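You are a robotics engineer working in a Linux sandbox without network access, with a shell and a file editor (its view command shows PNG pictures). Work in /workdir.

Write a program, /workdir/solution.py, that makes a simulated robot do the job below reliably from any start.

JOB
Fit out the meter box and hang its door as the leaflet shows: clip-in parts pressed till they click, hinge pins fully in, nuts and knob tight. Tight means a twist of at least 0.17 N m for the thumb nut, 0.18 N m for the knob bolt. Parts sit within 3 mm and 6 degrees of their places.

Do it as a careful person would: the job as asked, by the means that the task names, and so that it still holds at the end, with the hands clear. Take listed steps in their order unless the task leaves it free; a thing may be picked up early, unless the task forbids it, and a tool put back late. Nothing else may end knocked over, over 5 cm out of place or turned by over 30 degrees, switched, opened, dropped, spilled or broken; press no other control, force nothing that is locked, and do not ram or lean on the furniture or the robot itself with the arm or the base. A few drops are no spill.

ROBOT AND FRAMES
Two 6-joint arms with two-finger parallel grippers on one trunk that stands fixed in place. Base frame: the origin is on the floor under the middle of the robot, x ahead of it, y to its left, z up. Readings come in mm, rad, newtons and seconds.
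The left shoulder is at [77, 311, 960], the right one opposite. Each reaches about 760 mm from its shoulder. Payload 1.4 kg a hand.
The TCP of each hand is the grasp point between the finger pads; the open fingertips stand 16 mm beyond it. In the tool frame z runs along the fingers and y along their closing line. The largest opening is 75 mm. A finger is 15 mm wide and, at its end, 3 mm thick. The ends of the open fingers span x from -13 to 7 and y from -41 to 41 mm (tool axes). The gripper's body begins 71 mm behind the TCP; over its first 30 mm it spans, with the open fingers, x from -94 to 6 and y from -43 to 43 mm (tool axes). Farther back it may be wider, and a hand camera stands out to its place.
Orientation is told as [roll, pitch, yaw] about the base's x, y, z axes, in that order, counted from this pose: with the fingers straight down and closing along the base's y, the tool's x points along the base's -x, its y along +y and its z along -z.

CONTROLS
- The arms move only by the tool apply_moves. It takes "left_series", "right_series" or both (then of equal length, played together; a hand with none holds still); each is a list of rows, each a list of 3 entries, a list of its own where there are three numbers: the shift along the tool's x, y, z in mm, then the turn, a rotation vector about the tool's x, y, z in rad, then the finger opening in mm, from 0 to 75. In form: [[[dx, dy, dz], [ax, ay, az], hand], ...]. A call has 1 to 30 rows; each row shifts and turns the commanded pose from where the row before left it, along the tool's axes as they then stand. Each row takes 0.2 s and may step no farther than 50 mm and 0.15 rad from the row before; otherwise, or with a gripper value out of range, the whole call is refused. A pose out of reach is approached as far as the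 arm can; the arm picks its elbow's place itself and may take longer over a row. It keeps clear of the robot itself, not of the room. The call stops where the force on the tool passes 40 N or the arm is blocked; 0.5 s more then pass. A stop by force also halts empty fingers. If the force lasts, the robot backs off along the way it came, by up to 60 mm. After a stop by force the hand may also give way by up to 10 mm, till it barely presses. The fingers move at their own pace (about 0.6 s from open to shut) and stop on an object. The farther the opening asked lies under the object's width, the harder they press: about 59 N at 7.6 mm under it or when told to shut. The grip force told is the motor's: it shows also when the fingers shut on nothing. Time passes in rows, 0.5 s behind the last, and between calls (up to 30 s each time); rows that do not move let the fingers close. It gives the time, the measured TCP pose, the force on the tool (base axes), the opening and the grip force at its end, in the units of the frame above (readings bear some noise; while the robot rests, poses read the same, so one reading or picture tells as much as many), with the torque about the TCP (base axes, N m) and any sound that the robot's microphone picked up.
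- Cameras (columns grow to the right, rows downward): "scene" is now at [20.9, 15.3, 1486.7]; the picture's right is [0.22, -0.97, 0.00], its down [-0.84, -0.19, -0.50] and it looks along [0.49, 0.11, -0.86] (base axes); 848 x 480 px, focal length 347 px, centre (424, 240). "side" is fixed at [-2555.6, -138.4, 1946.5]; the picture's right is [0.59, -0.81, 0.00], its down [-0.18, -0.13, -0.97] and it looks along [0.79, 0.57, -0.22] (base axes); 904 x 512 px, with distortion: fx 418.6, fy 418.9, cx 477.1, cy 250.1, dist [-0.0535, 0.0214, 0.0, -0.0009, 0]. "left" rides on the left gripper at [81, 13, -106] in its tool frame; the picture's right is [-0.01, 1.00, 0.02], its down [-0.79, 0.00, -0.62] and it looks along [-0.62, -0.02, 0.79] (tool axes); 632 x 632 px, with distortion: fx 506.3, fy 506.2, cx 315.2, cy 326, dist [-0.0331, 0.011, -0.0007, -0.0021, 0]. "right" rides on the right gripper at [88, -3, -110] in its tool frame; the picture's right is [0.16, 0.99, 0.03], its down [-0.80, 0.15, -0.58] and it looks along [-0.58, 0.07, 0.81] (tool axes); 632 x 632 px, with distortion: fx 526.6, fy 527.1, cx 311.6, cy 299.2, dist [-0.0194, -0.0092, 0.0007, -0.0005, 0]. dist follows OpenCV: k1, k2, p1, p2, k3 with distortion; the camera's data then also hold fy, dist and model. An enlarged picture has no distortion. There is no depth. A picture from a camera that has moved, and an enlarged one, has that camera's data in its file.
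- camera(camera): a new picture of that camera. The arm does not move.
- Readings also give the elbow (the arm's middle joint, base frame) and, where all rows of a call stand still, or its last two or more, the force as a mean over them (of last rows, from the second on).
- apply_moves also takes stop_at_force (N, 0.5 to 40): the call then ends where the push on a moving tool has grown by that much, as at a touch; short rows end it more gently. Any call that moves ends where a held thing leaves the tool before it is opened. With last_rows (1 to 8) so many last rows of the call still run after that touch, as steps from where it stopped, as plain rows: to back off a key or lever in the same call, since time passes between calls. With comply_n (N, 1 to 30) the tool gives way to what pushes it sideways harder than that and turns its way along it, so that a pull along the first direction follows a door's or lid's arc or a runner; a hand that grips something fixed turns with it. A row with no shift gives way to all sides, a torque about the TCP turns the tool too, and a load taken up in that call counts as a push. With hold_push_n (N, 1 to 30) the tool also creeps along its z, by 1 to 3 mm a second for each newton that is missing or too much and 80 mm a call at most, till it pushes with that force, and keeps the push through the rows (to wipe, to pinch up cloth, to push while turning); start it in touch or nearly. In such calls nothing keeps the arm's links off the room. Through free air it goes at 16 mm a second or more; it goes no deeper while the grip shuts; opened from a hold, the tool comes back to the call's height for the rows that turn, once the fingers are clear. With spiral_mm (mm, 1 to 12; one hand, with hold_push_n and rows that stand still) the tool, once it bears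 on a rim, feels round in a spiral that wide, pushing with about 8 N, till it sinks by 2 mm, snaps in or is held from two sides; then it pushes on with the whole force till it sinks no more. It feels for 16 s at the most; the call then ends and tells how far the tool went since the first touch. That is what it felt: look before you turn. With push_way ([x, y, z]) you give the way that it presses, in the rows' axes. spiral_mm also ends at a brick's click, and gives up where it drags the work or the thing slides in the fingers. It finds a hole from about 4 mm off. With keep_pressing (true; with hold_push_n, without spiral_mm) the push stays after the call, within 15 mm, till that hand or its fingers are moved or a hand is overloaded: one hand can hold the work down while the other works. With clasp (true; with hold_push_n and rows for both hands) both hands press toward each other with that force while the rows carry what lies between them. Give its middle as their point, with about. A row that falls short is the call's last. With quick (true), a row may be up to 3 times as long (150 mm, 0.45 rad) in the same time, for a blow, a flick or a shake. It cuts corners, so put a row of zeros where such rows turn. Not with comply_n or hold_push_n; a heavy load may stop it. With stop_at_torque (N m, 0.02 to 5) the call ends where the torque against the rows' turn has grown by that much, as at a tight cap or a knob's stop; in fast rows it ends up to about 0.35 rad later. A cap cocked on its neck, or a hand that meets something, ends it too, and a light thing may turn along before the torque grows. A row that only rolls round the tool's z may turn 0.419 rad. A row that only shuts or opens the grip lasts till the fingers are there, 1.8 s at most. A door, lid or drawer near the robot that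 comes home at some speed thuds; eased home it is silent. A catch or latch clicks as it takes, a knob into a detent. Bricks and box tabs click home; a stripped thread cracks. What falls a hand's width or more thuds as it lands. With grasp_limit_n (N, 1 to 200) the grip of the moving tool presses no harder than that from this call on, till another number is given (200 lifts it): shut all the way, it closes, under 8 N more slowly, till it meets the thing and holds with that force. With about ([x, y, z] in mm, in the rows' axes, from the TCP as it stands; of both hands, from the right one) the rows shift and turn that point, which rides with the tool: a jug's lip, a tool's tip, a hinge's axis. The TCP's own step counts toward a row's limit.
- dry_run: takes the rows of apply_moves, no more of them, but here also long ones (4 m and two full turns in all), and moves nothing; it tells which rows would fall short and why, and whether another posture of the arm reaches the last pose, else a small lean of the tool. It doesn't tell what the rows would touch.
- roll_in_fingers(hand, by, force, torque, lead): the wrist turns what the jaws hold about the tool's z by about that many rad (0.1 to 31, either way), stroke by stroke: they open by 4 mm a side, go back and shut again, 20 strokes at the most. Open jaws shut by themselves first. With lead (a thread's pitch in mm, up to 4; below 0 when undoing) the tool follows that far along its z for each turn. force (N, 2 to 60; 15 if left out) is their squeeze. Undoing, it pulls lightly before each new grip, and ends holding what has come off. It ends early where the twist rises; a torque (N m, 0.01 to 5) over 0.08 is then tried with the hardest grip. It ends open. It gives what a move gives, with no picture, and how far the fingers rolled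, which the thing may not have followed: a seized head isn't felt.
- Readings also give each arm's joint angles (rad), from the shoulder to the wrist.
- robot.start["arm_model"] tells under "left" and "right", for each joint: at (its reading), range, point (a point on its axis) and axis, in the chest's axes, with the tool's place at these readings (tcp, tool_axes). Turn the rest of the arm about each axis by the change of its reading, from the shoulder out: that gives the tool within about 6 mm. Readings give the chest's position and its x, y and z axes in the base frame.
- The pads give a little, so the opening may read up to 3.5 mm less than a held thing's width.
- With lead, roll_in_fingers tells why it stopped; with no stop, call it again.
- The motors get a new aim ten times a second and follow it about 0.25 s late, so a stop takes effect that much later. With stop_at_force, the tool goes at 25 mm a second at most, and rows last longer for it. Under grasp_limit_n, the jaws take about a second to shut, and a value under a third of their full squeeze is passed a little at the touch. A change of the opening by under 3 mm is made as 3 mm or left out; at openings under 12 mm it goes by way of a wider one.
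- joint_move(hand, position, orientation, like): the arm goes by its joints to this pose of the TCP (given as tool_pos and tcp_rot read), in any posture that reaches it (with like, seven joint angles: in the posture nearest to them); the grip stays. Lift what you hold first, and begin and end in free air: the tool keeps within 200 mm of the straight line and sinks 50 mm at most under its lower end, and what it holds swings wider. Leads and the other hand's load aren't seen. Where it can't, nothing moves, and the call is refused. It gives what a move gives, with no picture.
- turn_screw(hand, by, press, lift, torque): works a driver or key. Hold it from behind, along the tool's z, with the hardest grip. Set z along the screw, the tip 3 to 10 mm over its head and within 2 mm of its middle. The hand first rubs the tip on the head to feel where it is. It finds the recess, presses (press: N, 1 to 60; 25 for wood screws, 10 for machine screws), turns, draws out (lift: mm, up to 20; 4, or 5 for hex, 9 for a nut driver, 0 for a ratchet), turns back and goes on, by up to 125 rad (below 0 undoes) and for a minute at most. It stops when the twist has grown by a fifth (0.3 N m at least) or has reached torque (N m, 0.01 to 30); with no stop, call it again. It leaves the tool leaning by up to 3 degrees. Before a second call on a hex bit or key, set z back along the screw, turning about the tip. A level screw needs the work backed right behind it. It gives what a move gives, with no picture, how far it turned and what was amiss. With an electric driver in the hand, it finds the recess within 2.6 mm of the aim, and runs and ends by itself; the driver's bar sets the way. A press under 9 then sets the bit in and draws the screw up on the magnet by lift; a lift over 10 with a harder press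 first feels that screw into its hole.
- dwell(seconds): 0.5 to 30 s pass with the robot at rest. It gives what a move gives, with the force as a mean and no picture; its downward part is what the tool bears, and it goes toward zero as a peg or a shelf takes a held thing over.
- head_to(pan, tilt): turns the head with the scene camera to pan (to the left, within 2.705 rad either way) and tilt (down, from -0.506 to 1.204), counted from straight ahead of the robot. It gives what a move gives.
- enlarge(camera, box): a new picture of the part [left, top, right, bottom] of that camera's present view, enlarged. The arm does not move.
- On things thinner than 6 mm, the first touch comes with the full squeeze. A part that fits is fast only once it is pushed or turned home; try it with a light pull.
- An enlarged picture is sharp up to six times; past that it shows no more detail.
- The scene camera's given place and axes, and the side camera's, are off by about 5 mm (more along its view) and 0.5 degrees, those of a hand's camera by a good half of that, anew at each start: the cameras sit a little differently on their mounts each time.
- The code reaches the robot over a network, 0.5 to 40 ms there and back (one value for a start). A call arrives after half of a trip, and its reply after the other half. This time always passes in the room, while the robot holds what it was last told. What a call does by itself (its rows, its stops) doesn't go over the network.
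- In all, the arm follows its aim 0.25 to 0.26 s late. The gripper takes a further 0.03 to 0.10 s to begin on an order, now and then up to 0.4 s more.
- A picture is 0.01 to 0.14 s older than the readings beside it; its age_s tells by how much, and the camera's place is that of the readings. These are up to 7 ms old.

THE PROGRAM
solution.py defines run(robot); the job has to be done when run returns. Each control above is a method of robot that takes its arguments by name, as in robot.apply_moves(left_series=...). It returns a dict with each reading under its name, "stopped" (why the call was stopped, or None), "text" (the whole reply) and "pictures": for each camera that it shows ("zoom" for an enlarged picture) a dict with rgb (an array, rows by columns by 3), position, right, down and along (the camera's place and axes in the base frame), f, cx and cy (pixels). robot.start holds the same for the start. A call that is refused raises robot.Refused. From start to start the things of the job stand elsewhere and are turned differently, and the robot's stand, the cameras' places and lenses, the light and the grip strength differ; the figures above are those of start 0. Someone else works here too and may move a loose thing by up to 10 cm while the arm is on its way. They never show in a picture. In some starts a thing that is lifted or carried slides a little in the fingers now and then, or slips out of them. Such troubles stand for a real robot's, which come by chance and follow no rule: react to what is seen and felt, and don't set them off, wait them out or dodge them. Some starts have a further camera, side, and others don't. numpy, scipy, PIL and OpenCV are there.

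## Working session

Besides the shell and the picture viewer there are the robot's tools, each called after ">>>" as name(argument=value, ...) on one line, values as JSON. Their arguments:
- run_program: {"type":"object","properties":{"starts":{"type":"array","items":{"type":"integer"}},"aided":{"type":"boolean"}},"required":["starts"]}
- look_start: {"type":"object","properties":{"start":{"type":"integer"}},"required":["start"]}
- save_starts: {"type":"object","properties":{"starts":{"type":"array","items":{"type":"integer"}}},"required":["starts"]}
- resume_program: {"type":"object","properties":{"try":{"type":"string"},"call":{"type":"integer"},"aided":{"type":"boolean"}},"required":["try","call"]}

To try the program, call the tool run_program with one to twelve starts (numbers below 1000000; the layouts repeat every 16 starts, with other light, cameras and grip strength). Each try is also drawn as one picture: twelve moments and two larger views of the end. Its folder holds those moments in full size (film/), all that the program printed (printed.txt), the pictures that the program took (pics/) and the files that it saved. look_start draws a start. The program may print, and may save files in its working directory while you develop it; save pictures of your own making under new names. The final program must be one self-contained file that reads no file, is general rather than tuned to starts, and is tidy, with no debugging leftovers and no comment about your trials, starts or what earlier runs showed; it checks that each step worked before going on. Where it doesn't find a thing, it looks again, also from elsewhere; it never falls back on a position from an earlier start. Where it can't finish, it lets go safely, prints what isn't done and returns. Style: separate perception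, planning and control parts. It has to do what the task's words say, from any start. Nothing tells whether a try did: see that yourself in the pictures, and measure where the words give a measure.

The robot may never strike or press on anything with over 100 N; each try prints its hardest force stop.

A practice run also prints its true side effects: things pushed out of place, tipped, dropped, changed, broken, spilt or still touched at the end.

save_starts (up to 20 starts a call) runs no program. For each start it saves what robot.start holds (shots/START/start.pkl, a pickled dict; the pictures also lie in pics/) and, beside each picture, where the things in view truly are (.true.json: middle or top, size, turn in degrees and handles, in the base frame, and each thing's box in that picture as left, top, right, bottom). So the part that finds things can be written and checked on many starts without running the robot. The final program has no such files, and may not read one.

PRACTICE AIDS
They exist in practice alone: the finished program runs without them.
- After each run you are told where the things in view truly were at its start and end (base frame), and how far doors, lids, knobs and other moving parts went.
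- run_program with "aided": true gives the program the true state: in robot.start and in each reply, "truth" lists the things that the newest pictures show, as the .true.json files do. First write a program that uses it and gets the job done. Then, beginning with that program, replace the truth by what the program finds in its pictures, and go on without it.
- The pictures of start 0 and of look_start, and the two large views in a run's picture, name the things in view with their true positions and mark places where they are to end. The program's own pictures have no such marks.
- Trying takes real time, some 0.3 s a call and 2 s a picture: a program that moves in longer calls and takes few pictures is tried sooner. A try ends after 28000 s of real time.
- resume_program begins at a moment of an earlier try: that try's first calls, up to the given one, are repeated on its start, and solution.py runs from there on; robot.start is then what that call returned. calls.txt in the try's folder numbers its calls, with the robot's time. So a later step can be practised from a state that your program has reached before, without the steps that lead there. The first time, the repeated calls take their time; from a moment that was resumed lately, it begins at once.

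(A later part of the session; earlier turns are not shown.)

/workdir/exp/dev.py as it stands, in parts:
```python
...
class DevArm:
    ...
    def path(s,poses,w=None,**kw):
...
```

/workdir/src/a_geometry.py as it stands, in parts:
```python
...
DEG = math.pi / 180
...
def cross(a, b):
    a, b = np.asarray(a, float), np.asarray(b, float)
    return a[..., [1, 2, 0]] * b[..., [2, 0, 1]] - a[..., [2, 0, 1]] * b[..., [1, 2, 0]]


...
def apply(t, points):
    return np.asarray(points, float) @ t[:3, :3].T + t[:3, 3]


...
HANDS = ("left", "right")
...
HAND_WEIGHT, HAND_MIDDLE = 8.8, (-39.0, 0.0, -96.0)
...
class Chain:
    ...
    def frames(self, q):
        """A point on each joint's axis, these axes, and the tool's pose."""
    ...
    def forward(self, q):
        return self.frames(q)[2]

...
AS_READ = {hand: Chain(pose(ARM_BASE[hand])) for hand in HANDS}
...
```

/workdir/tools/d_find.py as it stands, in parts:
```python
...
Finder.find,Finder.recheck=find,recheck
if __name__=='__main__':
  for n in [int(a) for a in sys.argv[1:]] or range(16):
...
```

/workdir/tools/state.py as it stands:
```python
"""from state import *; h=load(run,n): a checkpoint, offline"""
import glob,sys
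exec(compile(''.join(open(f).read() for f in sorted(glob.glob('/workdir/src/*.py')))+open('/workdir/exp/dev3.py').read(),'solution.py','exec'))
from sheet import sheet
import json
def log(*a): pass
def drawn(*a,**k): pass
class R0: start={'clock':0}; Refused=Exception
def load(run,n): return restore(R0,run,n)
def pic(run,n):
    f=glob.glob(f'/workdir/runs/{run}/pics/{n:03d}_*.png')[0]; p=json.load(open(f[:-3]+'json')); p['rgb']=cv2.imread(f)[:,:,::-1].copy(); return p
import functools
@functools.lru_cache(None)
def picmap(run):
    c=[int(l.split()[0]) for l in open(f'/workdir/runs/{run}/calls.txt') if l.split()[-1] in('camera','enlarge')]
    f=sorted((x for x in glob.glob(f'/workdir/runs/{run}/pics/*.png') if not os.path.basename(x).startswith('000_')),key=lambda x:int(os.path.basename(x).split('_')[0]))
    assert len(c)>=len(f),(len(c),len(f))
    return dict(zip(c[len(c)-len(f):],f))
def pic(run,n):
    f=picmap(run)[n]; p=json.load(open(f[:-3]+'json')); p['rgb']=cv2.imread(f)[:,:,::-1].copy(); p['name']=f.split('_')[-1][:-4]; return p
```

```bash
cd /workdir && cat > tools/a_fric2.py <<'EOF'
from state import *
import re
def grav(hand,q):
    pts,ax,tool=AS_READ[hand].frames(q)
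    masses=[(1,1.3,(pts[1]+pts[2])/2),(2,0.9,(pts[2]+pts[3])/2),(3,0.45,pts[4]),(5,0.9,apply(tool,HAND_MIDDLE))]
    return np.array([sum(m*9.81*ax[j]@cross(c-pts[j],-Z) for k,m,c in masses if k>=j) for j in range(6)])/1000
D=[]
if __name__=='__main__':
  for n in (1,2,3,6):
    out,dry=pickle.load(open(f'/workdir/runs/038_start{n}/log.pkl','rb')); D+=dry
    for hand in HANDS:
        O=[o for o in out if o['hand']==hand]; txt=f'{n} {hand[0]}'
        for j in range(6):
            A=[];b=[]
            for o in O:
                p=o['path'][:,j]; mv=p[-1]-(p[np.abs(p-p[-1]).argmax()]); g=grav(hand,o['joints'])[j]
                if abs(mv)>0.8*DEG: A.append([np.sign(mv),1]); b.append(o['lead'][j]/DEG)
            if len(A)>8:
                x=np.linalg.lstsq(np.array(A),np.array(b),rcond=None)[0]; txt+=f' | J{j+1} {x[0]:.2f} {x[1]:+.2f} s{np.std(A@x-b):.2f}'
            else: txt+=' | -'
        print(txt)
        for tag in ('first','again','up'):
          for far in (0,1):
            e=np.array([(AS_READ[hand].forward(o['joints'])-AS_READ[hand].forward(o['path'][-1]))[:3,3] for o in O if o['tag']==tag and (o['joints'][2]<1.2)==far]); print('     ',tag[0],far,e.mean(0)[::2].round(1),e.std(0)[::2].round(1),end='')
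        print()
  print(collections.Counter(re.sub(r'[\d.]+','',t)[-110:] for _,_,t in D))
EOF
cd tools; python3 a_fric2.py
```

```text
1 l | - | J2 0.84 -0.07 s0.13 | J3 0.47 -0.07 s0.27 | J4 0.43 -0.01 s0.23 | - | -
      f 0 [-0.3  0.3] [0.5 0.3]      f 1 [-0.5 -1.2] [0.6 1. ]      a 0 [-0.2 -0.6] [0.4 1.3]      a 1 [-0.2 -0.7] [0.6 1.7]      u 0 [-1.2 -2.4] [0.5 0.4]      u 1 [-0.5 -2.6] [0.3 0.6]
1 r | - | J2 0.81 -0.20 s0.16 | J3 0.57 +0.11 s0.34 | J4 0.36 -0.18 s0.30 | - | -
      f 0 [0.7 0.3] [0.4 0.6]      f 1 [0.5 0.9] [0.7 2.9]      a 0 [0.6 0.4] [0.4 0.6]      a 1 [0.5 0.3] [0.8 2.2]      u 0 [-1.7 -2.2] [0.1 0.7]      u 1 [-1.6 -3.8] [0.6 2.2]
2 l | - | J2 0.78 -0.16 s0.22 | J3 0.52 -0.10 s0.31 | J4 0.45 +0.01 s0.28 | - | -
      f 0 [-0.1  0.1] [0.5 0.7]      f 1 [-0.6 -1.4] [0.3 1. ]      a 0 [-0.1 -0.3] [0.5 0.7]      a 1 [-0.2 -0.7] [0.6 1.9]      u 0 [-1.3 -2.4] [0.3 0.5]      u 1 [-0.4 -2.1] [0.3 1.7]
2 r | - | J2 0.73 -0.11 s0.16 | J3 0.49 -0.06 s0.34 | J4 0.47 -0.05 s0.28 | - | -
      f 0 [-0.2 -0.2] [0.4 0.5]      f 1 [-0.7 -0.9] [0.3 1.2]      a 0 [-0.5 -0.1] [0.3 0.7]      a 1 [-0.4 -0.7] [0.5 2. ]      u 0 [-1.2 -2. ] [0.4 0.5]      u 1 [-0.5 -2. ] [0.7 2. ]
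3 l | - | J2 0.85 -0.16 s0.21 | J3 0.43 +0.04 s0.28 | J4 0.33 -0.09 s0.26 | - | -
      f 0 [0.5 0. ] [0.5 0.7]      f 1 [-0. -1.] [0.6 0.7]      a 0 [ 0.3 -0.2] [0.5 0.8]      a 1 [ 0.1 -0.5] [0.6 1.6]      u 0 [-1.3 -2.4] [0.8 0.6]      u 1 [-0.7 -2.1] [0.4 1.6]
3 r | - | J2 0.75 -0.19 s0.21 | J3 0.51 -0.02 s0.32 | J4 0.42 -0.09 s0.25 | - | -
      f 0 [0.2 0.2] [0.8 1.1]      f 1 [-0.4 -1.4] [0.6 0.8]      a 0 [0.2 0. ] [0.7 0.9]      a 1 [-0.5 -1.1] [1.  1.5]      u 0 [-1.5 -2.4] [0.5 0.9]      u 1 [-0.9 -2.2] [0.5 2. ]
6 l | - | J2 0.76 -0.07 s0.22 | J3 0.58 -0.11 s0.31 | J4 0.51 -0.00 s0.28 | - | -
      f 0 [-0.4 -0.3] [0.4 0.3]      f 1 [-0.6 -1.4] [0.5 1.2]      a 0 [-0.2 -0.3] [0.4 0.4]      a 1 [-0.1 -0.5] [0.6 1.5]      u 0 [-1.5 -2.2] [0.4 1. ]      u 1 [-0.8 -2.7] [0.4 1. ]
6 r | - | J2 0.74 -0.12 s0.15 | J3 0.54 -0.03 s0.25 | J4 0.48 -0.04 s0.20 | - | -
      f 0 [-0.2 -0.4] [0.3 0.6]      f 1 [-0.4 -0.9] [0.4 0.7]      a 0 [-0.1 -0.1] [0.5 0.4]      a 1 [-0.2 -0.4] [0.6 1.7]      u 0 [-1.2 -2. ] [0.3 0.8]      u 1 [-0.6 -2.4] [0.5 1.1]
Counter({'every row is in reach': 314, " the arm would meet the robot's body; short by  mm and  rad; another posture of the arm reaches the last pose)": 75, 'ear posture reaches the last pose from here; it does with the tool turned by [-, , -] rad about the base axes)': 47, 'lear posture reaches the last pose from here; it does with the tool turned by [, , -] rad about the base axes)': 14, 'lear posture reaches the last pose from here; it does with the tool turned by [-, , ] rad about the base axes)': 13, " the arm would meet the robot's body; short by  mm and  rad; no clear posture reaches the last pose from here)": 6, 'clear posture reaches the last pose from here; it does with the tool turned by [, , ] rad about the base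 axes)': 5, 'ar posture reaches the last pose from here; it does with the tool turned by [-, -, -] rad about the base axes)': 3, 'nt  at its end ( is at the shoulder); short by  mm and  rad; another posture of the arm reaches the last pose)': 2, 'lear posture reaches the last pose from here; it does with the tool turned by [, -, ] rad about the base axes)': 1})
```

```bash
cd /workdir && for r in 6 3; do grep " home \|CHECKP" runs/037_start$r/log.txt | awk '{if ($3=="CHECKPOINT") {printf "\n%s %s: ", $1,$4} else {gsub(/.*home/,""); gsub(/ +/," "); printf "%s",$0}}' | cut -c1-700; echo; done; grep twist runs/037_start6/log.txt | awk 'NR%12==0' | cut -c1-100; grep -c NOTE runs/037_start6/log.txt; grep -h NOTE runs/037_start*/log.txt | sed 's/^\[[0-9 s]*\]//' | cut -c1-60 | sort | uniq -c
```

```text
[50 bearings:  [-0.9 -1.4 -0.9] [-1.7 -1.4 -1.8] [-1. -0.6 -1.8] [-0.9 -0.9 0.4] [ 0.8 -3. 1.5] [-1.6 -1.5 1.5] [-0.6 -0.1 -0. ] [ 0.2 -2.8 1. ] [0.2 0.5 1.2] [-1.2 -1.1 -1.2] [-0.3 1.5 -1.6] [-1.4 0.3 -1.8] [-0.4 0.4 -0.2] [-0.6 0.3 0.5] [-1. 1. 1.]
[295 pulled:  [-1.3 1. -0.9] [-0.5 0.5 -1.2]
[323 cable:  [-0.5 0.2 -1.2]
[349 cable:  [-1. -0.4 -1. ]
[370 earth:  [-0.3 -0.4 -0.1] [ 0.3 0.5 -1.3]
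[416 fuse:  [ 0. 0.8 -0.7] [-0.4 0.8 -1.1] [ 0.6 0.6 -0.6] [-1. 0.6 -0.6] [ 0.6 -0.1 0.3] [-0.5 0.9 -1.3] [-1.2 -1.2 -1.6] [-0.7 0.5 -1.5] [-1.2 0.4 -1.8] [-0.9 0.6 -0.7] [-0.6 0.4 -0.5] [ 1.1 -0.2 -0.4] [-0. -0.3 0.6] [-1.2 -0.4 -1.2] [-1.4 -0.6 -1.3] [ 0.1 1.3 -0.3] [-0.8 0.1 -0.2] [ 0.5 0.9 -0.9] [ 0.2 0.6 -1.1]
[597 thumb:  [-0.3 0.5 -1.3] [ 0.4 1. -0.7] [ 0. 1. -1.2] [ 0.8 -1.5 -0.1] [ 1.3 -0.6 -0.1] [ 0.3 -1.1 0.2] [ 1.7 -0.3 0.1] [-0.4 0.4 -0.8] [-0.8 -1. -0.5] [ 0.6 -1.7 -1.7] [-0.3 0.3 -1.9] [ 0. -0.7 -2.3] [-0.4 0.5 -1. ] [-0.4 -0.6 -1.3] [-2.4 0.7 -3.5] [-0.3 -1. -1.3] [ 0. -0.6 -1.7] [-0.6 -1.3 -0.7] [ 0.4 0.7 -0.2] [ 0.9 0.4 -1.4] [-0.9 -0.4 -1.4] [ 0.9 -0.5 -1.1] [0.6 1. 0.6] [ 0.7 -1.5 -1.1] [ 0.5 1.4 -0.1] [ 0.5 -0.2 -1.2] [-0.6 1.1 -1.4] [ 0.4 -0.2 -2.1] [ 0.9 -0.8 1.2] [-0. -0.1 -2. ] [1.3 0.1 0.1]
[877 thumb:  [-2.5 0.9 -2.9] [-0.8 1.3 -1.9]
[907 fuse:  [ 0.1 0.5 -1.2]
[927 fuse:  [-0.5 -0.2 -3.6] [-0. -2.3 -2.9] [ 0.2 0.8 -2.5] [ 0.1 0.6 -1.1] [-2.4 0. -0.8] [-1.7 -0.4 0.4]
[1053 fuse:  [-1. 0.8 -3.8] [ 0. 0.1 -3.4] [-0.9 0.4 -4. ] [-1.3 1.7 -4.2] [-0.7 0.4 -4.6] [-0.6 0.6 -4.5] [-0.5 1.5 -3.9] [-1.4 0.7 -4.1] [-1.4 -2.3 -3.9] [-0.9 2.3 -3.9] [-1.4 0. -3.5] [-2.7 0.3 -5.1] [-0.9 1. -3.2] [-0.9 1.2 -4.4] [-0.9 1.8 -4. ] [-1.2 -0.2 -3.8] [-1.3 -1. -3.8] [-1.6 -1.4 -3.5] [-1.5 1.8 -4.4] [-1.2 -0.4 -3.6] [-1.3 -0. -3.9] [-1.2 0.5 -4.8] [-1.9 0.3 -4.4] [-0.8 0.3 -3.7]
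[1507 end:  off [-15. -8.] 1.4 2927s real 97s cpu


[54 bearings:  [-0.8 -0.4 -0.5] [-1.6 0.9 -0.4] [ 0.2 0.1 -0.4]
[191 pulled:  [-1.1 -3.3 -0.4] [-0.6 -0.6 -0.3]
[217 cable:  [ 0. 1. -1.1]
[240 cable:  [-0.1 -0.2 0. ]
[292 earth:  [ 0.2 0.6 -0.8] [-0.5 0.2 -0.8]
[338 fuse:  [-1.4 -0.1 0.1] [-0.2 -0.8 0.4] [-0.9 0.2 -1. ] [ 0. -1.8 -0.2] [ 1.4 -1. 0.3] [0.6 0.1 0.1] [ 0.9 -0.6 -0.5] [-1. -0.7 -1.1] [-0.8 1.8 -0.4] [-1.6 0.7 -2. ] [-1.4 0.7 -2.2] [-0.1 -0.9 -0.9] [-0.3 1.2 -0. ] [-1.3 0.3 -1.1] [-0.5 0.5 -1.2] [-0.1 -0. -1.5] [-1.2 -1.7 -1.4] [-0.2 0.9 -0.8] [ 0.5 -1.2 -1.2] [ 0. 1.9 -1.3] [-0.4 1.7 -2.3] [ 0.7 0.7 -1.4] [-0.9 0.3 -1.8]
[574 thumb:  [ 0.4 -1.3 0.3] [-1.6 1.3 -0.2] [-0.6 2.6 0.4] [-1.7 1.3 -0.7] [-2.4 -1.1 0.2] [-1.5 0.8 -0.6] [-2. -0.2 1.1] [-2.4 -0.3 -0.9] [-2.2 -0.6 -0.6] [-1.8 0.7 -0.8] [-1.7 0.9 -1. ] [-2.1 -0.3 -0.7] [-2.4 4. -2.4] [-1.1 1.7 -1.4] [-0.8 2.3 -0.4] [-2.4 -0. -0.2] [-1.8 2.6 -0.4] [-0.9 2.3 -0.5] [-1.2 1.3 -0.9] [-1.1 1.9 0.4] [-2. -0.4 0. ] [-0.6 1.7 0. ] [-0.6 2.3 -0. ] [-0.7 -0.4 1.4] [-2.3 -0.9 -0.1] [-1.3 0.5 0.4] [-2.7 -1.2 -0.2] [-1.1 -0.4 0.2] [-2.3 -0.3 -0.2] [-0.8 0.6 0.2]
[908 thumb:  [-0.4 0.5 -1.5] [-1.1 -0.5 -1.2]
[953 fuse:  [-1. 0.6 -1. ]
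[977 fuse:  [-1.5 -0.3 0.3] [0.3 0.9 1.3]
[1064 fuse:  [-5.9 0. 4.4] [-5.8 0.7 4. ] [-2.6 2.5 3.9] [-4.1 4.1 0.5] [-1.7 3.5 4.2] [-6.3 1.1 3.1] [-3.4 2.6 4.5] [-4.3 2.6 3.5] [-3.9 1.9 4.5] [-4.4 3.1 3.6] [-6. -0.2 5.3] [-4.1 1.5 4.2] [-3.3 2.2 3.4] [-7.7 1.1 0.8] [-5.6 -0.4 6.1] [-6.9 -1.1 6.2] [-7. -0.2 4.8] [-6.8 -0.5 2. ] [-0.5 -1. -1. ]
[1414 neutral:  [-0.5 -0.4 0.2] [-3.7 -0.4 1.9] [-5. 2.6 -3.8] [-4.6 1.4 -0.2] [-4.2 0.9 -0.3] [-4.8 1.1 -0.8] [-5. 2.8 -2.5] [-4.7 0.6 -1. ] [-5.6 0.6 0. ] [-5.8 -1.3 0.7] [-5.3 1. 0.4] [-3.1 1. 0.7] [-4.9 1.4 -0. ] [-6.5 0.2 -1.3] [-4.7 -0.1 -0.7] [-5.3 0.6 -0.9] [-4.8 1. -0.4] [-3.8 0. 2.4] [-8.5 -2.1 -3.3] [-5. -0.1 0.8] [-4.3 2.9 -2.4] [-5.3 -1.8 2.1] [-6.5 -1.6 1.5] [-4. 1.6 -0. ] [-5.1 2.6 -1.2]
[1951 end:  off [-13. -9.] 2.6 3414s real 115s cpu

[474 738s]    twist 0.03 by -45 19.7 0 [ 0.3 -0.8  1.  -0.5 -0.2  1. ]
[512 818s]    twist 0.04 by -45 19.5 0 [ 0.2 -1.   0.7 -0.2 -0.2  0.6]
[544 883s]    twist 0.05 by -45 18.8 1 [ 0.3 -1.   1.7 -1.4 -0.5  1.2]
[578 954s]    twist -0.03 by -45 18.8 1 [ 0.3 -1.1  1.7 -1.3 -0.2  0.8]
[656 1090s]    twist 0.05 by -45 20.2 8 [-0.1  1.2  0.4  0.3 -0.   0.4]
[705 1178s]    twist 0.05 by -45 20.2 8 [-0.1  2.  -1.2  1.4  0.1  0.5]
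[757 1272s]    twist 0.03 by -45 20.0 8 [-0.2  1.8 -0.6  1.  -0.1  0.5]
[806 1360s]    twist 0.04 by -45 20.0 8 [-0.1  2.3 -1.1  1.1 -0.   0.6]
[855 1448s]    twist 0.04 by -45 20.0 8 [-0.2  2.2 -0.7  0.9 -0.3  0.3]
6
      2  NOTE heard: pop
     30  NOTE heard: snap
```

```bash
cd /workdir && grep -B12 -A6 "heard: pop" runs/037_start*/log.txt | grep -v "sight\| load " | cut -c6-130; cat > /tmp/h.py <<'EOF'
import sys; sys.path.insert(0,'/workdir/tools')
from state import *
D=[]
for n in (1,2,3,6): D+=pickle.load(open(f'/workdir/runs/038_start{n}/log.pkl','rb'))[1]
D=[d for d in D if 'at its end' not in d[2]]
bad=np.array(['body' in d[2] for d in D])
def pts(h,q):
    p,_,T=AS_READ[h].frames(q); return dict(elbow=p[2],mid=(p[2]+p[3])/2,w4=p[3],w5=p[4],cam=apply(T,(85,0,-110)),tcp=T[:3,3],body=apply(T,(-44,0,-90)))
P=[pts(h,q) for h,q,_ in D]
left=np.ones(len(D),bool)
for it in range(3):
    best=[]
    for k in P[0]:
        a=np.array([p[k] for p in P])
        for x in range(100,330,5):
            for y in range(0,460,20):
                for z in range(700,1100,10):
                    s=(a[:,0]<x)&(np.abs(a[:,1])<y)&(a[:,2]<z)&left; best.append(((s&bad).sum()-2*(s&~bad).sum(),(s&~bad).sum(),k,x,y,z))
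    b=max(best); print(b,(bad&left).sum()); a=np.array([p[b[2]] for p in P]); left&=~((a[:,0]<b[3])&(np.abs(a[:,1])<b[4])&(a[:,2]<b[5]))
for i in np.flatnonzero(bad&left)[:25]: print(D[i][0][0],*[f'{k}{P[i][k].round().astype(int)}' for k in ('w4','w5','cam')],D[i][2].split('short by')[1][:22])
print([k for k in pickle.load(open('/workdir/shots/0/start.pkl','rb'))])
EOF
cd tools; python3 /tmp/h.py
```

```text
037_start1/log.txt-[285 430s]   off [-2.5  0.5  5.7] [2.6 0.5 0.1] lean 1
037_start1/log.txt-[285 430s]   misfit [6.2 2.6]
037_start1/log.txt-[287 431s]   off [ 1.  -2.4  9.4] [-2.2 -0.  -0.3] lean 2
037_start1/log.txt-[289 433s]   off [0.3 0.3 1.1] [ 1.3 -0.2 -0.1] lean 0
037_start1/log.txt-[289 433s]   misfit [1.4 0.4]
037_start1/log.txt-[290 434s]    push 10 [-0.  -0.   1.8] [-2.5, -0.2, 11.7]
037_start1/log.txt-[291 436s] NOTE heard: snap
037_start1/log.txt-[291 436s]    push 16 [-0.1 -0.3  1.8] [-1.3, 2.1, 16.7]
037_start1/log.txt:[292 437s] NOTE heard: pop
037_start1/log.txt-[295 440s] CHECKPOINT cable grommet 565s real 38s cpu
037_start1/log.txt-[298 445s]    jig 0.63 n1200 [-0.2  0.3  0. ] [0.  0.  0.1] [468.96 -60.34 760.14  -1.65   0.94]
037_start1/log.txt-[301 453s]    part earth grommet 0.84 n130 [0.7 0.4 1.1] [ 0.9 -0.3  0.4]
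037_start1/log.txt-[301 453s]    part case door 0.71 n117 [ 0.9 -0.4 -0. ] [ 0.  -0.1 -0.1]
037_start1/log.txt-[305 461s]    home [-1.3 -0.3 -1.1]

037_start3/log.txt-[282 402s]   off [0.2 2.  7.9] [0.6 0.7 0.3] lean 27
037_start3/log.txt-[282 402s]   misfit [8. 2.]
037_start3/log.txt-[284 404s]   off [ 0.4 -2.6 10.5] [-0.7 -0.4 -0.1] lean 28
037_start3/log.txt-[286 406s]   off [-2.6  0.8  3.1] [-0.1  0.7  0.2] lean 27
037_start3/log.txt-[286 406s]   misfit [3.2 2.7]
037_start3/log.txt-[287 407s]    push 10 [1.5 2.4 3.1] [1.1, 1.3, 14.9]
037_start3/log.txt-[288 408s] NOTE heard: snap
037_start3/log.txt-[288 408s]    push 16 [2.1 3.2 3.1] [-0.5, 2.5, 18.8]
037_start3/log.txt:[289 410s] NOTE heard: pop
037_start3/log.txt-[290 411s] NOTE heard: snap
037_start3/log.txt-[292 413s] CHECKPOINT earth grommet 555s real 35s cpu
037_start3/log.txt-[296 422s]    jig 0.69 n1200 [-0.3 -0.1  0. ] [0.  0.  0.1] [497.49 126.85 758.29  -1.67   0.94]
037_start3/log.txt-[298 428s]    part fuse board 0.73 n500 [ 2.  -0.7 -0.3] [-0.  -0.   0.2]
037_start3/log.txt-[302 436s]    home [ 0.2  0.6 -0.8]
(np.int64(94), np.int64(4), 'cam', 200, 440, 860) 164
(np.int64(16), np.int64(1), 'cam', 235, 440, 790) 62
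(np.int64(8), np.int64(0), 'body', 270, 180, 860) 44
l w4[ 191  218 1006] w5[239 188 958] cam[303 220 836]  275.0 mm and 1.623 ra
l w4[185 203 962] w5[228 169 913] cam[314 188 803]  329.0 mm and 1.955 ra
l w4[ 180  149 1000] w5[202 120 935] cam[197 250 881]  189.0 mm and 0.96 rad
l w4[202  56 972] w5[230   7 925] cam[239  58 794]  122.0 mm and 0.401 ra
l w4[193 209 914] w5[242 175 871] cam[356 241 821]  326.0 mm and 1.92 rad
l w4[199 316 992] w5[262 323 954] cam[250 305 815]  173.0 mm and 0.698 ra
l w4[ 143  389 1031] w5[164 412 965] cam[130 289 906]  109.0 mm and 0.593 ra
l w4[ 178  222 1020] w5[226 192 972] cam[263 251 850]  242.0 mm and 1.292 ra
r w4[ 178 -267  911] w5[ 234 -252  864] cam[ 163 -130  871]  9.0 mm and 0.035 rad;
r w4[ 194  -33 1045] w5[206  -9 976] cam[129  13 860]  9.0 mm and 0.0 rad; n
l w4[223 117 962] w5[260  76 912] cam[349  85 804]  386.0 mm and 2.059 ra
l w4[203 227 930] w5[256 200 886] cam[315 170 762]  331.0 mm and 2.025 ra
l w4[ 207  180 1022] w5[254 142 979] cam[292 189 852]  246.0 mm and 1.187 ra
l w4[ 166  181 1048] w5[203 140 998] cam[275 221 909]  224.0 mm and 1.344 ra
l w4[ 151  192 1075] w5[ 175  164 1011] cam[171 278 930]  159.0 mm and 0.925 ra
l w4[ 117  224 1044] w5[149 182 993] cam[146 257 874]  179.0 mm and 0.82 rad
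r w4[ 157  -52 1046] w5[173 -10 987] cam[176 -77 864]  6.0 mm and 0.017 rad;
r w4[ 208 -379 1004] w5[ 224 -388  932] cam[ 143 -283  883]  117.0 mm and 0.559 ra
r w4[ 226 -204  920] w5[ 274 -176  871] cam[ 313 -198  738]  282.0 mm and 1.222 ra
l w4[ 193  400 1002] w5[198 404 928] cam[128 296 871]  143.0 mm and 0.716 ra
l w4[218 279 960] w5[254 274 895] cam[303 253 765]  272.0 mm and 1.78 rad
l w4[196 294 898] w5[253 292 850] cam[344 295 743]  302.0 mm and 1.868 ra
l w4[171 161 972] w5[205 118 922] cam[288 185 830]  324.0 mm and 1.745 ra
l w4[212 305 925] w5[277 307 889] cam[258 272 754]  229.0 mm and 0.576 ra
l w4[233 286 986] w5[294 281 945] cam[218 227 839]  189.0 mm and 0.977 ra
['stopped', 'text', 'clock', 'left_tool_pos', 'left_tcp_rot', 'left_wrist_force', 'left_wrist_torque', 'left_gripper_width', 'left_grip_force', 'left_joint angles', 'left_elbow', 'right_tool_pos', 'right_tcp_rot', 'right_wrist_force', 'right_wrist_torque', 'right_gripper_width', 'right_grip_force', 'right_joint angles', 'right_elbow', 'chest position', 'chest axes', 'head pan, tilt', 'pictures', 'arm_model']
```

```bash
cd /workdir && ls && wc -l src/*.py
```

```text
bak
data
exp
mk.sh
pics
runs
shots
solution.py
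src
start0
tools
   214 src/a_geometry.py
   265 src/b_solids.py
   224 src/c_models.py
   268 src/d_fitting.py
   208 src/e_recognise.py
   108 src/f_calibration.py
   223 src/f_world.py
   327 src/g_planning.py
   173 src/h_control.py
   272 src/i_handling.py
   242 src/j_job.py
  2524 total
```

```bash
cd /workdir && cat src/h_control.py
```

```text
# ======================================================================================
# Control, part 1: moving the soft arms.  Each joint acts as a spring with friction, so the
# commanded pose is set ahead of the wanted one by what friction, load and push will take.
# ======================================================================================

Waypoint = collections.namedtuple("Waypoint", "joints torques")


def eased(count):
    """Shares of a way, one for each row, that start and end gently."""
    t = np.arange(1, count + 1) / count
    return t - 0.85 * np.sin(2 * math.pi * t) / (2 * math.pi)


def hitch(reply):
    """Why a call was stopped or fell short, if it did."""
    return reply["stopped"] or next((line for line in reply["text"].splitlines() if "out of reach" in line), None)


class Arm:
    def __init__(self, robot, hand, calibration):
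        self.robot, self.hand, self.calibration = robot, hand, calibration
        self.command, self.in_step, self.sounds = None, False, ""
        self.note(robot.start)
        self.opening = min(self.width, 75.0)
        self.target, self.torques = self.joints, np.zeros(6)
        self.part, self.load, self.weight, self.grip = None, None, 0.0, 0.0

    def note(self, reply):
        """Takes this arm's readings from a reply; after a stop the commanded pose is no longer known exactly."""
        read = pose_from_reading(reply[self.hand + "_tool_pos"], reply[self.hand + "_tcp_rot"])
        if self.command is None or hitch(reply):
            self.command, self.in_step = read, False
        self.note_pose(read)
        self.width, self.twist = reply[self.hand + "_gripper_width"], reply[self.hand + "_wrist_torque"][2]
        self.sounds += "".join(line for line in reply["text"].splitlines() if "heard" in line)

    def note_pose(self, read):
        reading, aim = AS_READ[self.hand].solve([read, self.command])[0]
        self.posture = Posture(reading, aim - reading)

    @property
    def chain(self):
        return self.calibration.chain(self.hand)

    @property
    def joints(self):
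        return self.posture.reading + self.calibration.error(self.hand, self.posture)

    @property
    def tool(self):
        return self.chain.forward(self.joints)

    @property
    def held(self):
        return self.load.at(self.tool @ self.load.pose)

    def take(self, part, place):
        """Notes that a part now rides in the fingers, at a pose in the tool's frame."""
        self.weight, self.grip, self.sounds = part.kind.weight * part.body.scale ** 3, self.width, ""
        self.part, self.load, part.body = part, part.body.at(place), None

    def drop(self):
        part, self.part, self.load, self.weight = self.part, None, None, 0.0
        self.target, self.torques = self.joints, np.zeros(6)
        return part

    def get_in_step(self, command=None):
        """Makes the commanded pose a known one again. The hand has to be in free air."""
        self.command = self.command if command is None else command
        reply = self.robot.joint_move(hand=self.hand, position=self.command[:3, 3].tolist(),
                                      orientation=angles_of(self.command))
        self.in_step = True
        self.note(reply)
        self.target = self.joints

    def burden(self, joints):
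        """The torques that it takes to bear the load."""
        return self.chain.torques(joints, self.weight * Z, self.load.middle) if self.part else 0.0

    def rows(self, waypoints):
        """The rows of apply_moves that lead through the waypoints."""
        rows, chain, reached = [], AS_READ[self.hand], self.joints
        heading = np.clip(self.posture.lead / friction(reached), -1, 1)
        error, last = reached - self.posture.reading, chain.solve(self.command)[0]
        for joints, torques in waypoints:
            moving = np.abs(joints - reached) > 0.05 * DEG
            heading, reached = np.where(moving, np.sign(joints - reached), heading), np.where(moving, joints, reached)
            lead = heading * friction(joints) + (torques + self.burden(joints)) / STIFFNESS
            error = self.calibration.error(self.hand, Posture(joints - error, lead))
            aim = np.clip(joints - error + lead, JOINT_LOW + 0.02, JOINT_HIGH - 0.02)
            aim[2] = max(aim[2], FOREARM_BEND + LEAST_BEND)
            distance, angle = gap(self.command, chain.forward(aim))
            count = 1 + int(max(distance / 46, angle / 0.138))
            for step in range(1, count + 1):
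                change = inverse(self.command) @ chain.forward(last + (aim - last) * step / count)
                shift, turn = change[:3, 3].round(1), rotvec(change).round(3)
                rows.append([shift.tolist(), turn.tolist(), self.opening])
                self.command = self.command @ pose(shift, rot(turn))
            last, self.target, self.torques = aim, joints, torques
        return rows

    def waypoint(self, tool, force=(0, 0, 0), at=None):
        """The tool at a pose, exerting a force at a point (else at the TCP)."""
        joints, margin = self.chain.solve(tool)
        if margin < 0:
            raise Trouble("a pose is out of reach")
        return Waypoint(joints, self.chain.torques(joints, force, 0 * Z if at is None else apply(inverse(tool), at)))

    def line(self, goal, *push, speed=40.0, start=None):
        """Waypoints straight to a tool pose, building up a push on the way (see `waypoint`)."""
        start, end = start or Waypoint(self.target, self.torques), self.waypoint(goal, *push)
        first = self.chain.forward(start.joints)
        distance, angle = gap(first, goal)
        strain = np.abs((end.torques - start.torques) / STIFFNESS).max()
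        shares = eased(min(2 + int(max(distance, 150 * angle, 200 * strain) / (0.2 * speed)), 26))
        joints = self.chain.solve([blend(first, goal, share) for share in shares])[0]
        return [Waypoint(q, start.torques + share * (end.torques - start.torques)) for q, share in zip(joints, shares)]

    def arc(self, tool, about, angle, force=(0, 0, 0)):
        """Waypoints that turn the tool about an upright axis, exerting a force there."""
        shares = eased(2 + int(abs(angle) / 0.2))
        return [self.waypoint(turned(tool, share * angle * Z, about), force, about) for share in shares]

    def follow(self, path):
        drive({self: path + path[-1:]})

    def glide(self, goal, *push, **options):
        self.follow(self.line(goal, *push, **options))

    def home_in(self, goal, tolerance, back=Z):
        """Goes to a pose. Each landing scatters, so one that is off is made anew from a little way back."""
        self.glide(goal, speed=25)
        for attempt in range(5):
            if gap(self.tool, goal)[0] > tolerance * (1 + 0.15 * attempt):
                path = self.line(shifted(goal, 9 * back))
                self.follow(path + self.line(goal, speed=15, start=path[-1]))

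    def fly(self, corners):
        """Goes through joint postures at a steady pace."""
        lengths = np.cumsum([0] + [sweep(b - a) + 1e-6 for a, b in zip(corners, corners[1:])])
        marks = np.union1d(lengths[1:], lengths[-1] * eased(3 + int(lengths[-1] / (25 if self.weight > 1 else 36))))
        path = np.column_stack([np.interp(marks, lengths, column) for column in np.transpose(corners)])
        self.calibration.wander(self.hand, lengths[-1])
        drive({self: [Waypoint(joints, np.zeros(6)) for joints in path]})

    def rise(self, height):
        self.fly([self.target, self.chain.reach_for(lifted(self.tool, height))])

    def set_fingers(self, opening, **options):
        self.opening = float(np.clip(opening, 0, 75))
        play({self: [[[0, 0, 0], [0, 0, 0], self.opening]] * 2}, **options)


def drive(paths, **options):
    """Takes one arm, or both together, through waypoints."""
    play({arm: arm.rows(path) for arm, path in paths.items()}, **options)


def play(series, **options):
    count = max(len(rows) for rows in series.values())
    series = {arm: rows + [[[0, 0, 0], [0, 0, 0], arm.opening]] * (count - len(rows)) for arm, rows in series.items()}
    for first in range(0, count, 30):
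        robot = next(iter(series)).robot
        reply = robot.apply_moves(**{arm.hand + "_series": rows[first:first + 30] for arm, rows in series.items()}, **options)
        for arm in series:
            arm.note(reply)
            if hitch(reply):
                arm.target, arm.torques = arm.joints, np.zeros(6)
        if hitch(reply):
            raise Trouble(hitch(reply))
```

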